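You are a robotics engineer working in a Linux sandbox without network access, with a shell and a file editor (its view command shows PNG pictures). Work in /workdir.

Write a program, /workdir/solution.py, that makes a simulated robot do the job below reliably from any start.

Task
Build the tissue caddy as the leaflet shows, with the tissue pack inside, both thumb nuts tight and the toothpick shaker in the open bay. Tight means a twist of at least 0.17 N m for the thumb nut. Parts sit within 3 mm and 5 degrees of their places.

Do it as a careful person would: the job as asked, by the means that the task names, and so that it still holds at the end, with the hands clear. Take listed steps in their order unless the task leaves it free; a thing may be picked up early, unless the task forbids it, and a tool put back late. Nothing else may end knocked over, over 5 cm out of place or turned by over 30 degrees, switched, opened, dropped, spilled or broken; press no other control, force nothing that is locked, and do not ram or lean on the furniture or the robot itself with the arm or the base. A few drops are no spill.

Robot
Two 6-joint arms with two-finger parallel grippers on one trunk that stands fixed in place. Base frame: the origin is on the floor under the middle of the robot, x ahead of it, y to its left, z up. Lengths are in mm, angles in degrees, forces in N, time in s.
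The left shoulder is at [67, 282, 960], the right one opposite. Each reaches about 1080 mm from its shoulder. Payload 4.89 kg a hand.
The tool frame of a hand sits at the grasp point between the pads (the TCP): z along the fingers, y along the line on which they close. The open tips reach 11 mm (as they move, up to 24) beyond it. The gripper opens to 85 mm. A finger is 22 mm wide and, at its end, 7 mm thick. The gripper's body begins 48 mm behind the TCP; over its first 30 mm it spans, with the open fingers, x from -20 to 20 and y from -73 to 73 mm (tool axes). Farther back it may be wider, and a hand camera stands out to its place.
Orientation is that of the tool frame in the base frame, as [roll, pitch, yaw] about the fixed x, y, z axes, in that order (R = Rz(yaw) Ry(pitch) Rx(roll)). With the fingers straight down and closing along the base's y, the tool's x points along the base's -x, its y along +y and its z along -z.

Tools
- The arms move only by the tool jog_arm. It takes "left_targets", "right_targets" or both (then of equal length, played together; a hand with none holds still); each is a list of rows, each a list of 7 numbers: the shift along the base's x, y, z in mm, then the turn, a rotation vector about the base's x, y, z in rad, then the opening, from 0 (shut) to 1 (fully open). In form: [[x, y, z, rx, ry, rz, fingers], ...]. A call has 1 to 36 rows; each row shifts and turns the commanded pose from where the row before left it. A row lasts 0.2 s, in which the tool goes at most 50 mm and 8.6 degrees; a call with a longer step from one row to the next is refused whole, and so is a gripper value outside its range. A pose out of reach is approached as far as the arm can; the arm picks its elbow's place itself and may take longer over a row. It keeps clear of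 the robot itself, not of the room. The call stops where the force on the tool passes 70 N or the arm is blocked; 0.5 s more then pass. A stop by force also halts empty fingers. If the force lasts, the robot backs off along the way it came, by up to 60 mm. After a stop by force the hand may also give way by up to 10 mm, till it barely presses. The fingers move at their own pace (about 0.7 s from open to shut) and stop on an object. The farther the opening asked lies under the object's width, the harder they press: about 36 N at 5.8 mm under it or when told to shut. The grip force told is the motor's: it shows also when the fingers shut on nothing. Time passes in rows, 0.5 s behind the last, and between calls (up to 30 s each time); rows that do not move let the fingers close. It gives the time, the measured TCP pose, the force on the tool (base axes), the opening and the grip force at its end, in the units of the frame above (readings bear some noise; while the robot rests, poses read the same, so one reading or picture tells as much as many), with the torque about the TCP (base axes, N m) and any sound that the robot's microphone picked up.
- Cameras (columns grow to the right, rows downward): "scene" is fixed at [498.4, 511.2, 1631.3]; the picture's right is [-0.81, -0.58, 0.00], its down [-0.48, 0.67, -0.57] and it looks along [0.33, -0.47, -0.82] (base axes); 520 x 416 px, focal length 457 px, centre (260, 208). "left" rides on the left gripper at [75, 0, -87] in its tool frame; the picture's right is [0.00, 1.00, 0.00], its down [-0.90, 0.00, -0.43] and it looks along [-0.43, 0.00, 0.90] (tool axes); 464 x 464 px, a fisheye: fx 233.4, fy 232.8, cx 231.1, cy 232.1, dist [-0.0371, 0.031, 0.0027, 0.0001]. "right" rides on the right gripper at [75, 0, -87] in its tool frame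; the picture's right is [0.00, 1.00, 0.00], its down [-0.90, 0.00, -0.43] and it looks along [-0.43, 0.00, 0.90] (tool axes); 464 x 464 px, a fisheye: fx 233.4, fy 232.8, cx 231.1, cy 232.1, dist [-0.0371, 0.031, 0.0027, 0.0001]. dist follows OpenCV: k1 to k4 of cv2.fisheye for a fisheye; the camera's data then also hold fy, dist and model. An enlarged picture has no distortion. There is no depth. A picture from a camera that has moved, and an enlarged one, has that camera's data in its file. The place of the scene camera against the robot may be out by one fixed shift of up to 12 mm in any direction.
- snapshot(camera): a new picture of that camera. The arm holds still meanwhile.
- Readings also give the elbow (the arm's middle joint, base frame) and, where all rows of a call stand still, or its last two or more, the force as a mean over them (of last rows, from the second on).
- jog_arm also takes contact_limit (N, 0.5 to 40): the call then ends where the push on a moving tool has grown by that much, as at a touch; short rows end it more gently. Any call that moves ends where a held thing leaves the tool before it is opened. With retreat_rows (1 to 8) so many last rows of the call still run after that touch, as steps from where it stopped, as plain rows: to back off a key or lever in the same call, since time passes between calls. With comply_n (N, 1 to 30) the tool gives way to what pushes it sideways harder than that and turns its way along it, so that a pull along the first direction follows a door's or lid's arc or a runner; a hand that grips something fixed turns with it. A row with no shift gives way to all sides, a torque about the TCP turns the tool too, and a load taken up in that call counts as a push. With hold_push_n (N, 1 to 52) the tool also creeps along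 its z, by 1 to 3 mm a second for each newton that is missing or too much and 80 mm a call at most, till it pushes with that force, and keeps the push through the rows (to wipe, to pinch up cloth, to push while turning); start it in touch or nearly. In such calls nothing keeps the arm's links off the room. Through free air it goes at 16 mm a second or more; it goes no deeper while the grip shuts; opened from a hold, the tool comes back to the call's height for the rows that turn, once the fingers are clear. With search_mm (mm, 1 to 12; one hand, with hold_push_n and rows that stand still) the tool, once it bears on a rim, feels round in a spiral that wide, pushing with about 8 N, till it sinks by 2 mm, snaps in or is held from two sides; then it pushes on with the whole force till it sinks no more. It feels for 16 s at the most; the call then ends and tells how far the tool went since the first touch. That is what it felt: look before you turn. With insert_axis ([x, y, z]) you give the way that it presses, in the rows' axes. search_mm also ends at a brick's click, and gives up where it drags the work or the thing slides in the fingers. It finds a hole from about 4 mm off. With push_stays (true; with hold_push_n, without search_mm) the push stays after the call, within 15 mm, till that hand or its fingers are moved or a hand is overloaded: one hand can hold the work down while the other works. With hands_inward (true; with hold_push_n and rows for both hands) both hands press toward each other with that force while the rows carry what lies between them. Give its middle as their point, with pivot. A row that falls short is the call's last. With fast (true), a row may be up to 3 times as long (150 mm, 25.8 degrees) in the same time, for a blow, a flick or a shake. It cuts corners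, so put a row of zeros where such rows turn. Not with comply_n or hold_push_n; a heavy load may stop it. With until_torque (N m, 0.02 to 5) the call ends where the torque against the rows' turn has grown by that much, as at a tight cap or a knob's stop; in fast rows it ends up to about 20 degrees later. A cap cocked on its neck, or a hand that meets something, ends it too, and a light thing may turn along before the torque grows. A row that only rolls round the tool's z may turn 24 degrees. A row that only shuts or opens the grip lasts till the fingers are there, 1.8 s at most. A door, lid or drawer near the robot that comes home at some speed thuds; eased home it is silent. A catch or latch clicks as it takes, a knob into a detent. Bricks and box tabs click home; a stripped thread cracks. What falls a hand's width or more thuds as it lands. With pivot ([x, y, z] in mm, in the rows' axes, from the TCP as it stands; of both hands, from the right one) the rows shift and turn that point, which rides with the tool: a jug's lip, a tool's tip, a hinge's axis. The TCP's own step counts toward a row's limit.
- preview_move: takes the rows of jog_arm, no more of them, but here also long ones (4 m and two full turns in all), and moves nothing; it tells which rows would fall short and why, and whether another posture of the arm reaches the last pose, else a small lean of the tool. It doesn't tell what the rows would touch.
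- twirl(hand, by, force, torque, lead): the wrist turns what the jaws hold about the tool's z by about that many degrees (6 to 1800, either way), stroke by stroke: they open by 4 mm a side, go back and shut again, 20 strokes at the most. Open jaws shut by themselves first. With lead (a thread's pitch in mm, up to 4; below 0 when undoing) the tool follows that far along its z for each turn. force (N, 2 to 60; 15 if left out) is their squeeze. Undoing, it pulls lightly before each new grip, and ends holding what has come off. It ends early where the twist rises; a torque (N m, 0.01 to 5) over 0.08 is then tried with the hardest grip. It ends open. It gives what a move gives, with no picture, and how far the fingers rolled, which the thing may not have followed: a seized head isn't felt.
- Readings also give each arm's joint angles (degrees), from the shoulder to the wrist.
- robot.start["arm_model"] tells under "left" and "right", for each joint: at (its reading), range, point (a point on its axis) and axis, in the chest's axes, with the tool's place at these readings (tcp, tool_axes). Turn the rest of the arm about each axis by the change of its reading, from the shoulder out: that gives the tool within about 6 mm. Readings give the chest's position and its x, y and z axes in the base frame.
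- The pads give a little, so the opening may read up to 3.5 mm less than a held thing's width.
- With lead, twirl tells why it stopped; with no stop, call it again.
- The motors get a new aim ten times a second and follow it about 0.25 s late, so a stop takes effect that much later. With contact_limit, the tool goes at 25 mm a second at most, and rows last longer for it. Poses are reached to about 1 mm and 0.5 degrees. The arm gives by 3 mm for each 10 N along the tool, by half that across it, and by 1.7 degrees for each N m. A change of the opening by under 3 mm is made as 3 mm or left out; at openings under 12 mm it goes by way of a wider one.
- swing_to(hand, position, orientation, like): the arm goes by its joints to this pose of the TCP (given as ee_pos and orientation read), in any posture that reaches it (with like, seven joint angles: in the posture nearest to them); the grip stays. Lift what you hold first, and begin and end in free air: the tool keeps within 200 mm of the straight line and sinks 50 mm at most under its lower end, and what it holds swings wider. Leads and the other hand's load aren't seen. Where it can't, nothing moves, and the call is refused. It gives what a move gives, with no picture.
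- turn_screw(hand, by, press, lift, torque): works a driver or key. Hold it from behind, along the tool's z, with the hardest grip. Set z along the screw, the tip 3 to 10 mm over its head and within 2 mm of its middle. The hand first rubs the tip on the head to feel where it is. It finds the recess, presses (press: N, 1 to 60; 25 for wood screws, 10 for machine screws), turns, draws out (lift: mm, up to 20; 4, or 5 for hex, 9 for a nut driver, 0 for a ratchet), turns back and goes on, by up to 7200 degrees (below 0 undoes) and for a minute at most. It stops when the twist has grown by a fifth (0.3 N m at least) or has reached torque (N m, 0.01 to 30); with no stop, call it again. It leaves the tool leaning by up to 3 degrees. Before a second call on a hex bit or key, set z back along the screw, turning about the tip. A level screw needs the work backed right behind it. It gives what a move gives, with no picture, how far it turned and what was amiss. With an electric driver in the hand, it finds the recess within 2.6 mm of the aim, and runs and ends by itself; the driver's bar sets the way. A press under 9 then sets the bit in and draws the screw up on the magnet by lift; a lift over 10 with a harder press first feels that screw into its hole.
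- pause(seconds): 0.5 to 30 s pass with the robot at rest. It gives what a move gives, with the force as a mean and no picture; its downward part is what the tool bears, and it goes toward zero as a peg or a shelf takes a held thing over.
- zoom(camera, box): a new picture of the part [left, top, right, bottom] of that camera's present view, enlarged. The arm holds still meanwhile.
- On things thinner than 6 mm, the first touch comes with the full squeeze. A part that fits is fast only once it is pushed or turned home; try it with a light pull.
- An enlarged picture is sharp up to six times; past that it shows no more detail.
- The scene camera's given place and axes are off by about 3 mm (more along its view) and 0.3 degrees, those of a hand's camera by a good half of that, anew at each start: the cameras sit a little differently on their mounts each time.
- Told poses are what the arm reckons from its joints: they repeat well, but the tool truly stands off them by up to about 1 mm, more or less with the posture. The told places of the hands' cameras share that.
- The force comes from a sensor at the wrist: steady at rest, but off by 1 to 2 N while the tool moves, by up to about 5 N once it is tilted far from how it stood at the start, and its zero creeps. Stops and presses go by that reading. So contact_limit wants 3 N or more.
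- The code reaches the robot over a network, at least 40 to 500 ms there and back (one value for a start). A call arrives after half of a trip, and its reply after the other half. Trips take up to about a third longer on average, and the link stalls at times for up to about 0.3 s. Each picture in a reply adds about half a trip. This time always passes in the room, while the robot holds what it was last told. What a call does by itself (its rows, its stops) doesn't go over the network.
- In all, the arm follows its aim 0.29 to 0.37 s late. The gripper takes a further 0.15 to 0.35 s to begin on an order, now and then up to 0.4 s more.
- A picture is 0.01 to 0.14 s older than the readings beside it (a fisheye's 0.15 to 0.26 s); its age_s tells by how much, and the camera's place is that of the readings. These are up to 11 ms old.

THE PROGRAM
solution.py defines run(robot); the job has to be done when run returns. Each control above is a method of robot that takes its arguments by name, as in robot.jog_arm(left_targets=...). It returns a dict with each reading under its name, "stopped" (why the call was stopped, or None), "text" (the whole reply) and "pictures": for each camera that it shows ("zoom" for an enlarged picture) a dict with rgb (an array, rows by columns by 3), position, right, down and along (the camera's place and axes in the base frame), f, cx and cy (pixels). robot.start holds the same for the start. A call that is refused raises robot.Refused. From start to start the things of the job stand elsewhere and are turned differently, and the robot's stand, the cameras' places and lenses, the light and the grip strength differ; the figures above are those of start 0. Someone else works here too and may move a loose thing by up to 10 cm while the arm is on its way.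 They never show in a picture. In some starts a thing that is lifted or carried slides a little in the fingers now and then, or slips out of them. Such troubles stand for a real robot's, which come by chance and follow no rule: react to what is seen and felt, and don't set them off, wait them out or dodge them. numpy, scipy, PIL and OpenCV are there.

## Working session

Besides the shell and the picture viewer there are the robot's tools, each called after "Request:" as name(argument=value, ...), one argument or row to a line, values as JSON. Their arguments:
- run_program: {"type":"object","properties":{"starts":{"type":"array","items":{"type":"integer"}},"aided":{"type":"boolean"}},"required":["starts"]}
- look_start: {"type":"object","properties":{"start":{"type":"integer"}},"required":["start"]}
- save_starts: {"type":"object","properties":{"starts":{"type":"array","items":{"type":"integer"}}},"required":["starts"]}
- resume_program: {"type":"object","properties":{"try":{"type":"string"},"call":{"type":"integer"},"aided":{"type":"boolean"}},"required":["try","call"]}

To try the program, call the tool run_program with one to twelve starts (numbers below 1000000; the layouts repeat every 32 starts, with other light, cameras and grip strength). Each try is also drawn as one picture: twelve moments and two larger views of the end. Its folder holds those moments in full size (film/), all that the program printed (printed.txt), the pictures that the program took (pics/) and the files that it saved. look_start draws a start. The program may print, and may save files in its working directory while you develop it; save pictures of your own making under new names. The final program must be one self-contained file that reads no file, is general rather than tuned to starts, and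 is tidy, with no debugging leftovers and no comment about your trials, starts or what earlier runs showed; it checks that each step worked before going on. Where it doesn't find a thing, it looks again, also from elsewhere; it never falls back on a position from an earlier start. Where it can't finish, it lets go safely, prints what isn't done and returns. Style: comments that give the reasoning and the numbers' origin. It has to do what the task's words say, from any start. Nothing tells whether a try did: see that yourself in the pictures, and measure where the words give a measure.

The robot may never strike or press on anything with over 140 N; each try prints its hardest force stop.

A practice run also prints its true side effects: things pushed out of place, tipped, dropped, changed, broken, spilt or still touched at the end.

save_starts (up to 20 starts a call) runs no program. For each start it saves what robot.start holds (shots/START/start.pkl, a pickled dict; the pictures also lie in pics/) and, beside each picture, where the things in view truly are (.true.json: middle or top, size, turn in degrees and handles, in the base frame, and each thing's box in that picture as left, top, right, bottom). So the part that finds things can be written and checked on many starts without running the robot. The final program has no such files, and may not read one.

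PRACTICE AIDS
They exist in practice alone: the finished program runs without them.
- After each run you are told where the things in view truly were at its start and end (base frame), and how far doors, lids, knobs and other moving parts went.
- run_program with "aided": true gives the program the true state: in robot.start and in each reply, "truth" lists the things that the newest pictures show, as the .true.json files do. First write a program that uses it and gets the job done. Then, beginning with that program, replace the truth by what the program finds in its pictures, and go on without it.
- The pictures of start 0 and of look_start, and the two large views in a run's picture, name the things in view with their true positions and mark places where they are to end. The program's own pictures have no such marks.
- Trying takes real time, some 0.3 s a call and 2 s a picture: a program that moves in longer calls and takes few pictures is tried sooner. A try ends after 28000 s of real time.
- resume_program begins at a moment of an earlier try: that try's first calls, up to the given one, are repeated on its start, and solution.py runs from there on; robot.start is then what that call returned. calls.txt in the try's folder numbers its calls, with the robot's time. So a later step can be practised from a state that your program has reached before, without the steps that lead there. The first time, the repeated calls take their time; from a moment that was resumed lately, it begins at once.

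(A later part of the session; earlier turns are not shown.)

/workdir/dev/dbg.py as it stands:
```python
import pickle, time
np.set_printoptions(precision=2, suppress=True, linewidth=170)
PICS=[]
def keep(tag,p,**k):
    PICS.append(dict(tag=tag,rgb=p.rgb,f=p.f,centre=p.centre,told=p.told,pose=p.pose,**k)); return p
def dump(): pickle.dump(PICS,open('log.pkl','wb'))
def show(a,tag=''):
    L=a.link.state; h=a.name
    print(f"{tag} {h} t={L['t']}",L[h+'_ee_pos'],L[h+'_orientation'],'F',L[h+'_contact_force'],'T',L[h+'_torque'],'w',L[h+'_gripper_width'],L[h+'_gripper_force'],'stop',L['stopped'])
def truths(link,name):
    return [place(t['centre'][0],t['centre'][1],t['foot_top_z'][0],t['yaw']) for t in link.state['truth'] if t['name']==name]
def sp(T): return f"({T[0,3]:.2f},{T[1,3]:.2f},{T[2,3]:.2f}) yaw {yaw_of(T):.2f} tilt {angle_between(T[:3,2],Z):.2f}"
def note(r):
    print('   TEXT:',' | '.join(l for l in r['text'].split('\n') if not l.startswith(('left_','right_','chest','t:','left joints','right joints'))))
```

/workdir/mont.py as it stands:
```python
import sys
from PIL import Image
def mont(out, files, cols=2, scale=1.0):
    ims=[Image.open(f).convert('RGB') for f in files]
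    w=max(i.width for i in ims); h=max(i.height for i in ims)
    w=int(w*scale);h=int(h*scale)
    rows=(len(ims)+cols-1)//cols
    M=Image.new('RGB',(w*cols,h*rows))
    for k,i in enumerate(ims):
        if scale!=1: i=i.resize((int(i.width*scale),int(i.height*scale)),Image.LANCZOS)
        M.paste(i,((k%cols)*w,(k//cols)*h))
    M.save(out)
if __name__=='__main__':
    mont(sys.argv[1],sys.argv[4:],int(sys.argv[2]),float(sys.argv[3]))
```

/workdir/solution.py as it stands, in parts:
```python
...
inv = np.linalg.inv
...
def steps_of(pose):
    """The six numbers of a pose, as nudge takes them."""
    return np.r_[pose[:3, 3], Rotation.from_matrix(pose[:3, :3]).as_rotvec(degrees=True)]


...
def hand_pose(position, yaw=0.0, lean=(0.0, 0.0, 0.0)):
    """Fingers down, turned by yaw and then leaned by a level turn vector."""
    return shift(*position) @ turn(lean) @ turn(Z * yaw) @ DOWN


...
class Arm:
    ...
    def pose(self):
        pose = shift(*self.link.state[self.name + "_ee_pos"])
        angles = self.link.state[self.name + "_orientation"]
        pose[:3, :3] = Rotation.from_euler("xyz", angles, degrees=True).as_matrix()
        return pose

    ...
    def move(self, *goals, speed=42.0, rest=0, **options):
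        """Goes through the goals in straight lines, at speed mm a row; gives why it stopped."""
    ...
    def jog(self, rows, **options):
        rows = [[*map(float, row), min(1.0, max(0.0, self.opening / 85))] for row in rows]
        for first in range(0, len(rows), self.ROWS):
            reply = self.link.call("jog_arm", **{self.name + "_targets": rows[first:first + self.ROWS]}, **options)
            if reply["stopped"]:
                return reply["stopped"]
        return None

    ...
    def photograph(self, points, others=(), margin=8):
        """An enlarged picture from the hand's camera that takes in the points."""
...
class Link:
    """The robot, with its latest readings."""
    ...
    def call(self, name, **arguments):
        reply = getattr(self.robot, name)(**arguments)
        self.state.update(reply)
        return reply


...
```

Request:
run_program(
  starts=[12],
  aided=true,
)

```text
start 12: the program ran to its end; ended at 63 s after 30 calls; force stops 0; side effects: none; picture: runs/012_start12/film.png
truly, at the start (base frame, mm): caddy frame middle [820.0, -103.0, 787.0], turned -87.0 degrees; cross panel middle [781.0, 142.0, 779.0], turned -37.0 degrees; cross panel middle [838.0, 219.0, 779.0], turned -37.0 degrees; cross panel middle [876.0, 271.0, 779.0], turned -37.0 degrees; long panel middle [895.0, 296.0, 779.0], turned -37.0 degrees; long panel middle [819.0, 194.0, 779.0], turned -37.0 degrees; short panel middle [800.0, 168.0, 779.0], turned -37.0 degrees; short panel middle [857.0, 245.0, 779.0], turned -37.0 degrees; tissue pack middle [754.0, -409.0, 765.0], turned -160.0 degrees; slotted lid middle [895.0, -334.0, 756.0], turned -95.0 degrees; toothpick shaker middle [648.0, 78.0, 783.0], turned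 -32.0 degrees; thumb nut middle [714.0, -12.0, 747.0], turned 134.0 degrees; thumb nut middle [934.0, 1.0, 747.0], turned -52.0 degrees; panel stand middle [838.0, 219.0, 753.0], turned -127.0 degrees
truly, at the end (base frame, mm): caddy frame middle [820.0, -103.0, 787.0], turned -87.0 degrees; cross panel middle [781.0, 142.0, 779.0], turned -37.0 degrees; cross panel middle [838.0, 219.0, 779.0], turned -37.0 degrees; cross panel middle [876.0, 271.0, 779.0], turned -37.0 degrees; long panel middle [895.0, 296.0, 779.0], turned -37.0 degrees; long panel middle [819.0, 194.0, 779.0], turned -37.0 degrees; short panel middle [800.0, 168.0, 779.0], turned -37.0 degrees; short panel middle [857.0, 245.0, 779.0], turned -37.0 degrees; tissue pack middle [754.0, -409.0, 765.0], turned -160.0 degrees; slotted lid middle [895.0, -334.0, 756.0], turned -95.0 degrees; toothpick shaker middle [648.0, 78.0, 783.0], turned -32.0 degrees; thumb nut middle [714.0, -12.0, 747.0], turned 134.0 degrees; thumb nut middle [934.0, 1.0, 747.0], turned -52.0 degrees; panel stand middle [838.0, 219.0, 753.0], turned -127.0 degrees; leaflet middle [1111.0, -126.0, 873.0], turned -101.0 degrees; lid rest middle [895.0, -334.0, 746.0], turned -95.0 degrees
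[3, 3, -3, 1.5, 1.5, 1.5]
4 [-0.5   0.13 -0.8  -0.01  0.1   0.22] [-0.2   0.63 -0.3  -0.11  0.09 -0.28] [ 0.2   0.33  0.2  -0.1  -0.01  0.22]
2 [-0.55 -0.42 -0.1  -0.18 -0.26  0.1 ] [-0.55 -0.42 -0.2   0.04 -0.22  0.1 ] [-0.65 -0.42 -0.2   0.07 -0.12  0.1 ]
1 [-0.06 -0.92  0.   -0.11  0.09  0.05] [ 0.44 -0.92 -0.1  -0.1  -0.01  0.05] [ 0.54 -1.12  0.1  -0.1  -0.01  0.05]
4 [ 0.29 -0.44 -0.4  -0.2   0.1   0.21] [-0.61 -0.34 -0.5  -0.1  -0.    0.21] [ 0.09 -0.34 -0.8  -0.1  -0.    0.21]
8 [-1.04 -0.57 -0.1   0.13 -0.15  0.06] [-0.84 -0.77 -0.2  -0.22 -0.06  0.36] [-0.84 -1.07 -0.3  -0.22 -0.06  0.36]
[4.5, 4.5, -4.5, 2.2, 2.2, 2.2]
4 [-1.07 -1.01  0.3  -0.07 -0.21  0.14] [-0.57 -1.21  0.1  -0.11  0.09  0.34] [-0.47 -1.01  0.   -0.11  0.09  0.34]
2 [-0.57 -1.03 -0.2  -0.02  0.2   0.3 ] [-0.87 -1.03  0.3  -0.02  0.2   0.2 ] [-0.97 -1.03  0.1  -0.02  0.2   0.2 ]
1 [-1.63 -1.3   0.3  -0.13  0.04  0.21] [-1.43 -2.1   0.5  -0.04  0.09  0.21] [-1.83 -2.2   0.8  -0.04  0.09  0.21]
4 [-1.54 -1.49  0.7  -0.3   0.1   0.2 ] [-1.94 -1.29  0.2  -0.2   0.1   0.3 ] [-1.84 -1.49  0.9  -0.2   0.    0.3 ]
8 [-1.08 -2.09  0.5   0.22  0.    0.42] [-1.28 -1.59  0.9  -0.27 -0.14  0.32] [-1.68 -1.99  0.8  -0.27 -0.14  0.32]
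```

```bash
cd /workdir && cat > dev/e3.py <<'EOF'
def run(robot):
    link=Link(robot); a=Arm(link,'left'); a.white=np.zeros(3)
    Z6=np.zeros(6)
    a.move(hand_pose((680,200,950),0),rest=3)
    for ax,name,seq in ((1,'y',[.2]*8+[-.2]*4+[1.4,2.3,-3.7,5.5,-8.2,12.3,-20.4,7.7,-6.1,4.6,30.3,-30.6]),(2,'z',[.2]*6+[2.3,-3.7,5.5,-8.2,12.3,-20.4,7.7]),(5,'yaw',[.1]*7+[-.1]*4+[.7,-1.2,1.9,-2.3,3.1,-3.8,5.2,-7.3,8.1,-4.4]),(3,'rx',[.1]*6+[.7,-1.2,1.9,-2.3,3.1,-3.8,5.2,-4.3])):
        p0=a.pose; c=0; out=[]
        for d in seq:
            r=Z6.copy(); r[ax]=d if ax<3 else math.radians(d); c+=d; a.jog([r,Z6])
            e=np.r_[a.pose[:3,3]-p0[:3,3],steps_of(a.pose@inv(p0))[3:]]
            out.append('%.1f>%.1f'%(c,e[ax]))
        print(name,' '.join(out))
EOF
cat src/[a-d]_*.py dev/dbg.py dev/e3.py > solution.py
```

```text
(no output)
```

Request:
run_program(
  starts=[12],
  aided=true,
)

```text
start 12: the program ran to its end; ended at 81 s after 73 calls; force stops 0; side effects: none; picture: runs/013_start12/film.png
truly, at the start (base frame, mm): caddy frame middle [820.0, -103.0, 787.0], turned -87.0 degrees; cross panel middle [781.0, 142.0, 779.0], turned -37.0 degrees; cross panel middle [838.0, 219.0, 779.0], turned -37.0 degrees; cross panel middle [876.0, 271.0, 779.0], turned -37.0 degrees; long panel middle [895.0, 296.0, 779.0], turned -37.0 degrees; long panel middle [819.0, 194.0, 779.0], turned -37.0 degrees; short panel middle [800.0, 168.0, 779.0], turned -37.0 degrees; short panel middle [857.0, 245.0, 779.0], turned -37.0 degrees; tissue pack middle [754.0, -409.0, 765.0], turned -160.0 degrees; slotted lid middle [895.0, -334.0, 756.0], turned -95.0 degrees; toothpick shaker middle [648.0, 78.0, 783.0], turned -32.0 degrees;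 thumb nut middle [714.0, -12.0, 747.0], turned 134.0 degrees; thumb nut middle [934.0, 1.0, 747.0], turned -52.0 degrees; panel stand middle [838.0, 219.0, 753.0], turned -127.0 degrees
truly, at the end (base frame, mm): caddy frame middle [820.0, -103.0, 787.0], turned -87.0 degrees; cross panel middle [781.0, 142.0, 779.0], turned -37.0 degrees; cross panel middle [838.0, 219.0, 779.0], turned -37.0 degrees; cross panel middle [876.0, 271.0, 779.0], turned -37.0 degrees; long panel middle [895.0, 296.0, 779.0], turned -37.0 degrees; long panel middle [819.0, 194.0, 779.0], turned -37.0 degrees; short panel middle [800.0, 168.0, 779.0], turned -37.0 degrees; short panel middle [857.0, 245.0, 779.0], turned -37.0 degrees; tissue pack middle [754.0, -409.0, 765.0], turned -160.0 degrees; slotted lid middle [895.0, -334.0, 756.0], turned -95.0 degrees; toothpick shaker middle [648.0, 78.0, 783.0], turned -32.0 degrees; thumb nut middle [714.0, -12.0, 747.0], turned 134.0 degrees; thumb nut middle [934.0, 1.0, 747.0], turned -52.0 degrees; panel stand middle [838.0, 219.0, 753.0], turned -127.0 degrees
y 0.2>0.0 0.4>0.0 0.6>0.8 0.8>0.8 1.0>0.8 1.2>0.8 1.4>0.8 1.6>1.9 1.4>1.9 1.2>1.9 1.0>0.6 0.8>0.7 2.2>1.7 4.5>4.0 0.8>0.7 6.3>6.5 -1.9>-1.9 10.4>10.6 -10.0>-9.7 -2.3>-2.8 -8.4>-8.2 -3.8>-3.9 26.5>26.2 -4.1>-4.3
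z 0.2>-0.1 0.4>0.9 0.6>0.8 0.8>0.8 1.0>0.8 1.2>1.6 3.5>3.8 -0.2>0.0 5.3>5.5 -2.9>-2.5 9.4>9.9 -11.0>-10.7 -3.3>-3.3
yaw 0.1>0.0 0.2>0.0 0.3>0.5 0.4>0.5 0.5>0.5 0.6>0.5 0.7>0.5 0.6>0.5 0.5>0.5 0.4>0.5 0.3>0.5 1.0>1.0 -0.2>0.0 1.7>1.7 -0.6>-0.4 2.5>2.5 -1.3>-1.3 3.9>4.0 -3.4>-3.3 4.7>4.9 0.3>0.3
rx 0.1>0.0 0.2>0.0 0.3>0.0 0.4>0.4 0.5>0.4 0.6>0.4 1.3>1.1 0.1>0.0 2.0>1.7 -0.3>-0.5 2.8>2.8 -1.0>-1.0 4.2>4.2 -0.1>0.1
```

```bash
cd /workdir
cat > dev/e4.py <<'EOF'
def run(robot):
    link=Link(robot); arms=[Arm(link,'left'),Arm(link,'right')]; T={}
    for a in arms:
        a.white=np.zeros(3); a.move(hand_pose((755,a.side*210,1110),0,(0,-7,0)),rest=1)
    for a in arms:
        p=a.photograph([(x,a.side*y,740) for x in (560,1060) for y in (-90,510)])
        for t in link.state['truth']: T[t['name'],tuple(t['centre'])]=t
        keep('survey',p,hand=a.pose,w=a.width,truth=T)
    link.call('snapshot',camera='scene')
    for t in link.state['truth']: T[t['name'],tuple(t['centre'])]=t
    print([(t['centre'],t['size'],t['yaw'],t['tilt']) for t in T.values() if t['name']=='leaflet'])
    dump()
EOF
cat src/[a-d]_*.py dev/dbg.py dev/e4.py > solution.py
```

```text
(no output)
```

Request:
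run_program(
  starts=[2,3,4,8,9,15],
  aided=true,
)

```text
start 2: the program ran to its end; ended at 5 s after 5 calls; force stops 0; side effects: none; picture: runs/014_start2/film.png
truly, at the start (base frame, mm): caddy frame middle [840.0, -125.0, 787.0], turned 2.0 degrees; cross panel middle [866.0, 124.0, 779.0], turned 5.0 degrees; cross panel middle [857.0, 219.0, 779.0], turned 5.0 degrees; cross panel middle [851.0, 283.0, 779.0], turned 5.0 degrees; long panel middle [848.0, 315.0, 779.0], turned 5.0 degrees; long panel middle [860.0, 187.0, 779.0], turned 5.0 degrees; short panel middle [863.0, 156.0, 779.0], turned 5.0 degrees; short panel middle [854.0, 251.0, 779.0], turned 5.0 degrees; tissue pack middle [717.0, -331.0, 765.0], turned 147.0 degrees; slotted lid middle [850.0, -369.0, 756.0], turned -90.0 degrees; toothpick shaker middle [669.0, 266.0, 783.0], turned 66.0 degrees; thumb nut middle [685.0, -93.0, 747.0], turned 150.0 degrees; thumb nut middle [679.0, -149.0, 747.0], turned -26.0 degrees; lid rest middle [850.0, -369.0, 746.0], turned -90.0 degrees; panel stand middle [857.0, 219.0, 753.0], turned -85.0 degrees
truly, at the end (base frame, mm): caddy frame middle [840.0, -125.0, 787.0], turned 2.0 degrees; cross panel middle [866.0, 124.0, 779.0], turned 5.0 degrees; cross panel middle [857.0, 219.0, 779.0], turned 5.0 degrees; cross panel middle [851.0, 283.0, 779.0], turned 5.0 degrees; long panel middle [848.0, 315.0, 779.0], turned 5.0 degrees; long panel middle [860.0, 187.0, 779.0], turned 5.0 degrees; short panel middle [863.0, 156.0, 779.0], turned 5.0 degrees; short panel middle [854.0, 251.0, 779.0], turned 5.0 degrees; tissue pack middle [717.0, -331.0, 765.0], turned 147.0 degrees; slotted lid middle [850.0,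 -369.0, 756.0], turned -90.0 degrees; toothpick shaker middle [669.0, 266.0, 783.0], turned 66.0 degrees; thumb nut middle [685.0, -93.0, 747.0], turned 150.0 degrees; thumb nut middle [679.0, -149.0, 747.0], turned -26.0 degrees; panel stand middle [857.0, 219.0, 753.0], turned -85.0 degrees; lid rest middle [850.0, -369.0, 746.0], turned -90.0 degrees
[]

start 3: the program ran to its end; ended at 7 s after 5 calls; force stops 0; side effects: none; picture: runs/014_start3/film.png
truly, at the start (base frame, mm): caddy frame middle [861.0, -48.0, 787.0], turned -90.0 degrees; cross panel middle [889.0, 132.0, 779.0], turned -16.0 degrees; cross panel middle [914.0, 225.0, 779.0], turned -16.0 degrees; cross panel middle [932.0, 286.0, 779.0], turned -16.0 degrees; long panel middle [940.0, 317.0, 779.0], turned -16.0 degrees; long panel middle [906.0, 194.0, 779.0], turned -16.0 degrees; short panel middle [897.0, 163.0, 779.0], turned -16.0 degrees; short panel middle [923.0, 256.0, 779.0], turned -16.0 degrees; tissue pack middle [734.0, -257.0, 765.0], turned -127.0 degrees; slotted lid middle [895.0, -273.0, 756.0], turned -88.0 degrees; toothpick shaker middle [698.0, 126.0, 783.0], turned 93.0 degrees; thumb nut middle [742.0, -52.0, 747.0], turned 128.0 degrees; thumb nut middle [750.0, -156.0, 747.0], turned 8.0 degrees; lid rest middle [895.0, -273.0, 746.0], turned -88.0 degrees; black tray middle [215.0, 830.0, 755.0], turned 0.0 degrees
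truly, at the end (base frame, mm): caddy frame middle [861.0, -48.0, 787.0], turned -90.0 degrees; cross panel middle [889.0, 132.0, 779.0], turned -16.0 degrees; cross panel middle [914.0, 225.0, 779.0], turned -16.0 degrees; cross panel middle [932.0, 286.0, 779.0], turned -16.0 degrees; long panel middle [940.0, 317.0, 779.0], turned -16.0 degrees; long panel middle [906.0, 194.0, 779.0], turned -16.0 degrees; short panel middle [897.0, 163.0, 779.0], turned -16.0 degrees; short panel middle [923.0, 256.0, 779.0], turned -16.0 degrees; tissue pack middle [734.0, -257.0, 765.0], turned -127.0 degrees; slotted lid middle [895.0, -273.0, 756.0], turned -88.0 degrees; toothpick shaker middle [698.0, 126.0, 783.0], turned 93.0 degrees; thumb nut middle [742.0, -52.0, 747.0], turned 128.0 degrees; thumb nut middle [750.0, -156.0, 747.0], turned 8.0 degrees; panel stand middle [914.0, 225.0, 753.0], turned -106.0 degrees
[]

start 4: the program ran to its end; ended at 5 s after 5 calls; force stops 0; side effects: none; picture: runs/014_start4/film.png
truly, at the start (base frame, mm): caddy frame middle [910.0, -130.0, 787.0], turned -125.0 degrees; cross panel middle [852.0, 71.0, 779.0], turned -4.0 degrees; cross panel middle [859.0, 167.0, 779.0], turned -4.0 degrees; cross panel middle [864.0, 231.0, 779.0], turned -4.0 degrees; long panel middle [866.0, 263.0, 779.0], turned -4.0 degrees; long panel middle [856.0, 135.0, 779.0], turned -4.0 degrees; short panel middle [854.0, 103.0, 779.0], turned -4.0 degrees; short panel middle [861.0, 199.0, 779.0], turned -4.0 degrees; tissue pack middle [758.0, -360.0, 765.0], turned -21.0 degrees; slotted lid middle [960.0, -388.0, 756.0], turned -61.0 degrees; toothpick shaker middle [706.0, -65.0, 783.0], turned 128.0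 degrees; thumb nut middle [704.0, -194.0, 747.0], turned -124.0 degrees; thumb nut middle [1000.0, 29.0, 747.0], turned -177.0 degrees; panel stand middle [859.0, 167.0, 753.0], turned -94.0 degrees
truly, at the end (base frame, mm): caddy frame middle [910.0, -130.0, 787.0], turned -125.0 degrees; cross panel middle [852.0, 71.0, 779.0], turned -4.0 degrees; cross panel middle [859.0, 167.0, 779.0], turned -4.0 degrees; cross panel middle [864.0, 231.0, 779.0], turned -4.0 degrees; long panel middle [866.0, 263.0, 779.0], turned -4.0 degrees; long panel middle [856.0, 135.0, 779.0], turned -4.0 degrees; short panel middle [854.0, 103.0, 779.0], turned -4.0 degrees; short panel middle [861.0, 199.0, 779.0], turned -4.0 degrees; tissue pack middle [758.0, -360.0, 765.0], turned -21.0 degrees; slotted lid middle [960.0, -388.0, 756.0], turned -61.0 degrees; toothpick shaker middle [706.0, -65.0, 783.0], turned 128.0 degrees; thumb nut middle [704.0, -194.0, 747.0], turned -124.0 degrees; thumb nut middle [1000.0, 29.0, 747.0], turned -177.0 degrees; panel stand middle [859.0, 167.0, 753.0], turned -94.0 degrees
[]

start 8: the program ran to its end; ended at 6 s after 5 calls; force stops 0; side effects: none; picture: runs/014_start8/film.png
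truly, at the start (base frame, mm): caddy frame middle [978.0, -121.0, 787.0], turned -98.0 degrees; cross panel middle [736.0, 73.0, 779.0], turned -10.0 degrees; cross panel middle [751.0, 168.0, 779.0], turned -10.0 degrees; cross panel middle [762.0, 231.0, 779.0], turned -10.0 degrees; long panel middle [767.0, 263.0, 779.0], turned -10.0 degrees; long panel middle [746.0, 137.0, 779.0], turned -10.0 degrees; short panel middle [741.0, 105.0, 779.0], turned -10.0 degrees; short panel middle [757.0, 200.0, 779.0], turned -10.0 degrees; tissue pack middle [816.0, -324.0, 765.0], turned -71.0 degrees; slotted lid middle [951.0, -363.0, 756.0], turned -102.0 degrees; toothpick shaker middle [791.0, -63.0, 783.0], turned 62.0 degrees; thumb nut middle [856.0, 100.0, 747.0], turned -171.0 degrees; thumb nut middle [755.0, -426.0, 747.0], turned -66.0 degrees; panel stand middle [751.0, 168.0, 753.0], turned -100.0 degrees
truly, at the end (base frame, mm): caddy frame middle [978.0, -121.0, 787.0], turned -98.0 degrees; cross panel middle [736.0, 73.0, 779.0], turned -10.0 degrees; cross panel middle [751.0, 168.0, 779.0], turned -10.0 degrees; cross panel middle [762.0, 231.0, 779.0], turned -10.0 degrees; long panel middle [767.0, 263.0, 779.0], turned -10.0 degrees; long panel middle [746.0, 137.0, 779.0], turned -10.0 degrees; short panel middle [741.0, 105.0, 779.0], turned -10.0 degrees; short panel middle [757.0, 200.0, 779.0], turned -10.0 degrees; tissue pack middle [816.0, -324.0, 765.0], turned -71.0 degrees; slotted lid middle [951.0, -363.0, 756.0], turned -102.0 degrees; toothpick shaker middle [791.0, -63.0, 783.0], turned 62.0 degrees; thumb nut middle [856.0, 100.0, 747.0], turned -171.0 degrees; thumb nut middle [755.0, -426.0, 747.0], turned -66.0 degrees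; panel stand middle [751.0, 168.0, 753.0], turned -100.0 degrees; lid rest middle [951.0, -363.0, 746.0], turned -102.0 degrees
[]

start 9: the program ran to its end; ended at 5 s after 5 calls; force stops 0; side effects: none; picture: runs/014_start9/film.png
truly, at the start (base frame, mm): caddy frame middle [874.0, -11.0, 787.0], turned 107.0 degrees; cross panel middle [908.0, 174.0, 779.0], turned 30.0 degrees; cross panel middle [860.0, 257.0, 779.0], turned 30.0 degrees; cross panel middle [828.0, 312.0, 779.0], turned 30.0 degrees; long panel middle [812.0, 340.0, 779.0], turned 30.0 degrees; long panel middle [876.0, 229.0, 779.0], turned 30.0 degrees; short panel middle [892.0, 202.0, 779.0], turned 30.0 degrees; short panel middle [844.0, 285.0, 779.0], turned 30.0 degrees; tissue pack middle [780.0, -272.0, 765.0], turned -38.0 degrees; slotted lid middle [929.0, -296.0, 756.0], turned -85.0 degrees; toothpick shaker middle [649.0, 101.0, 783.0], turned -107.0 degrees; thumb nut middle [619.0, 32.0, 747.0], turned 92.0 degrees; thumb nut middle [720.0, 84.0, 747.0], turned -68.0 degrees; panel stand middle [860.0, 257.0, 753.0], turned -60.0 degrees
truly, at the end (base frame, mm): caddy frame middle [874.0, -11.0, 787.0], turned 107.0 degrees; cross panel middle [908.0, 174.0, 779.0], turned 30.0 degrees; cross panel middle [860.0, 257.0, 779.0], turned 30.0 degrees; cross panel middle [828.0, 312.0, 779.0], turned 30.0 degrees; long panel middle [812.0, 340.0, 779.0], turned 30.0 degrees; long panel middle [876.0, 229.0, 779.0], turned 30.0 degrees; short panel middle [892.0, 202.0, 779.0], turned 30.0 degrees; short panel middle [844.0, 285.0, 779.0], turned 30.0 degrees; tissue pack middle [780.0, -272.0, 765.0], turned -38.0 degrees; slotted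 lid middle [929.0, -296.0, 756.0], turned -85.0 degrees; toothpick shaker middle [649.0, 101.0, 783.0], turned -107.0 degrees; thumb nut middle [619.0, 32.0, 747.0], turned 92.0 degrees; thumb nut middle [720.0, 84.0, 747.0], turned -68.0 degrees; panel stand middle [860.0, 257.0, 753.0], turned -60.0 degrees; lid rest middle [929.0, -296.0, 746.0], turned -85.0 degrees
[]

start 15: the program ran to its end; ended at 5 s after 5 calls; force stops 0; side effects: none; picture: runs/014_start15/film.png
truly, at the start (base frame, mm): caddy frame middle [910.0, 27.0, 787.0], turned 97.0 degrees; cross panel middle [668.0, 215.0, 779.0], turned -32.0 degrees; cross panel middle [720.0, 296.0, 779.0], turned -32.0 degrees; cross panel middle [754.0, 350.0, 779.0], turned -32.0 degrees; long panel middle [771.0, 377.0, 779.0], turned -32.0 degrees; long panel middle [702.0, 269.0, 779.0], turned -32.0 degrees; short panel middle [685.0, 242.0, 779.0], turned -32.0 degrees; short panel middle [737.0, 323.0, 779.0], turned -32.0 degrees; tissue pack middle [758.0, -260.0, 765.0], turned 69.0 degrees; slotted lid middle [926.0, -218.0, 756.0], turned -121.0 degrees; toothpick shaker middle [719.0, -114.0, 783.0], turned 128.0 degrees; thumb nut middle [746.0, 63.0, 747.0], turned -89.0 degrees; thumb nut middle [788.0, 50.0, 747.0], turned 175.0 degrees; panel stand middle [720.0, 296.0, 753.0], turned -122.0 degrees; lid rest middle [926.0, -218.0, 746.0], turned -121.0 degrees
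truly, at the end (base frame, mm): caddy frame middle [910.0, 27.0, 787.0], turned 97.0 degrees; cross panel middle [668.0, 215.0, 779.0], turned -32.0 degrees; cross panel middle [720.0, 296.0, 779.0], turned -32.0 degrees; cross panel middle [754.0, 350.0, 779.0], turned -32.0 degrees; long panel middle [771.0, 377.0, 779.0], turned -32.0 degrees; long panel middle [702.0, 269.0, 779.0], turned -32.0 degrees; short panel middle [685.0, 242.0, 779.0], turned -32.0 degrees; short panel middle [737.0, 323.0, 779.0], turned -32.0 degrees; tissue pack middle [758.0, -260.0, 765.0], turned 69.0 degrees; slotted lid middle [926.0, -218.0, 756.0], turned -121.0 degrees; toothpick shaker middle [719.0, -114.0, 783.0], turned 128.0 degrees; thumb nut middle [746.0, 63.0, 747.0], turned -89.0 degrees; thumb nut middle [788.0, 50.0, 747.0], turned 175.0 degrees; panel stand middle [720.0, 296.0, 753.0], turned -122.0 degrees; lid rest middle [926.0, -218.0, 746.0], turned -121.0 degrees
[]
```

```bash
cd /workdir; python3 mont.py tmp/a.png 4 1 $(for r in $(ls -d runs/* | tail -6); do ls -r $r/pics/*zoom.png; done)
```

```text
(no output)
```

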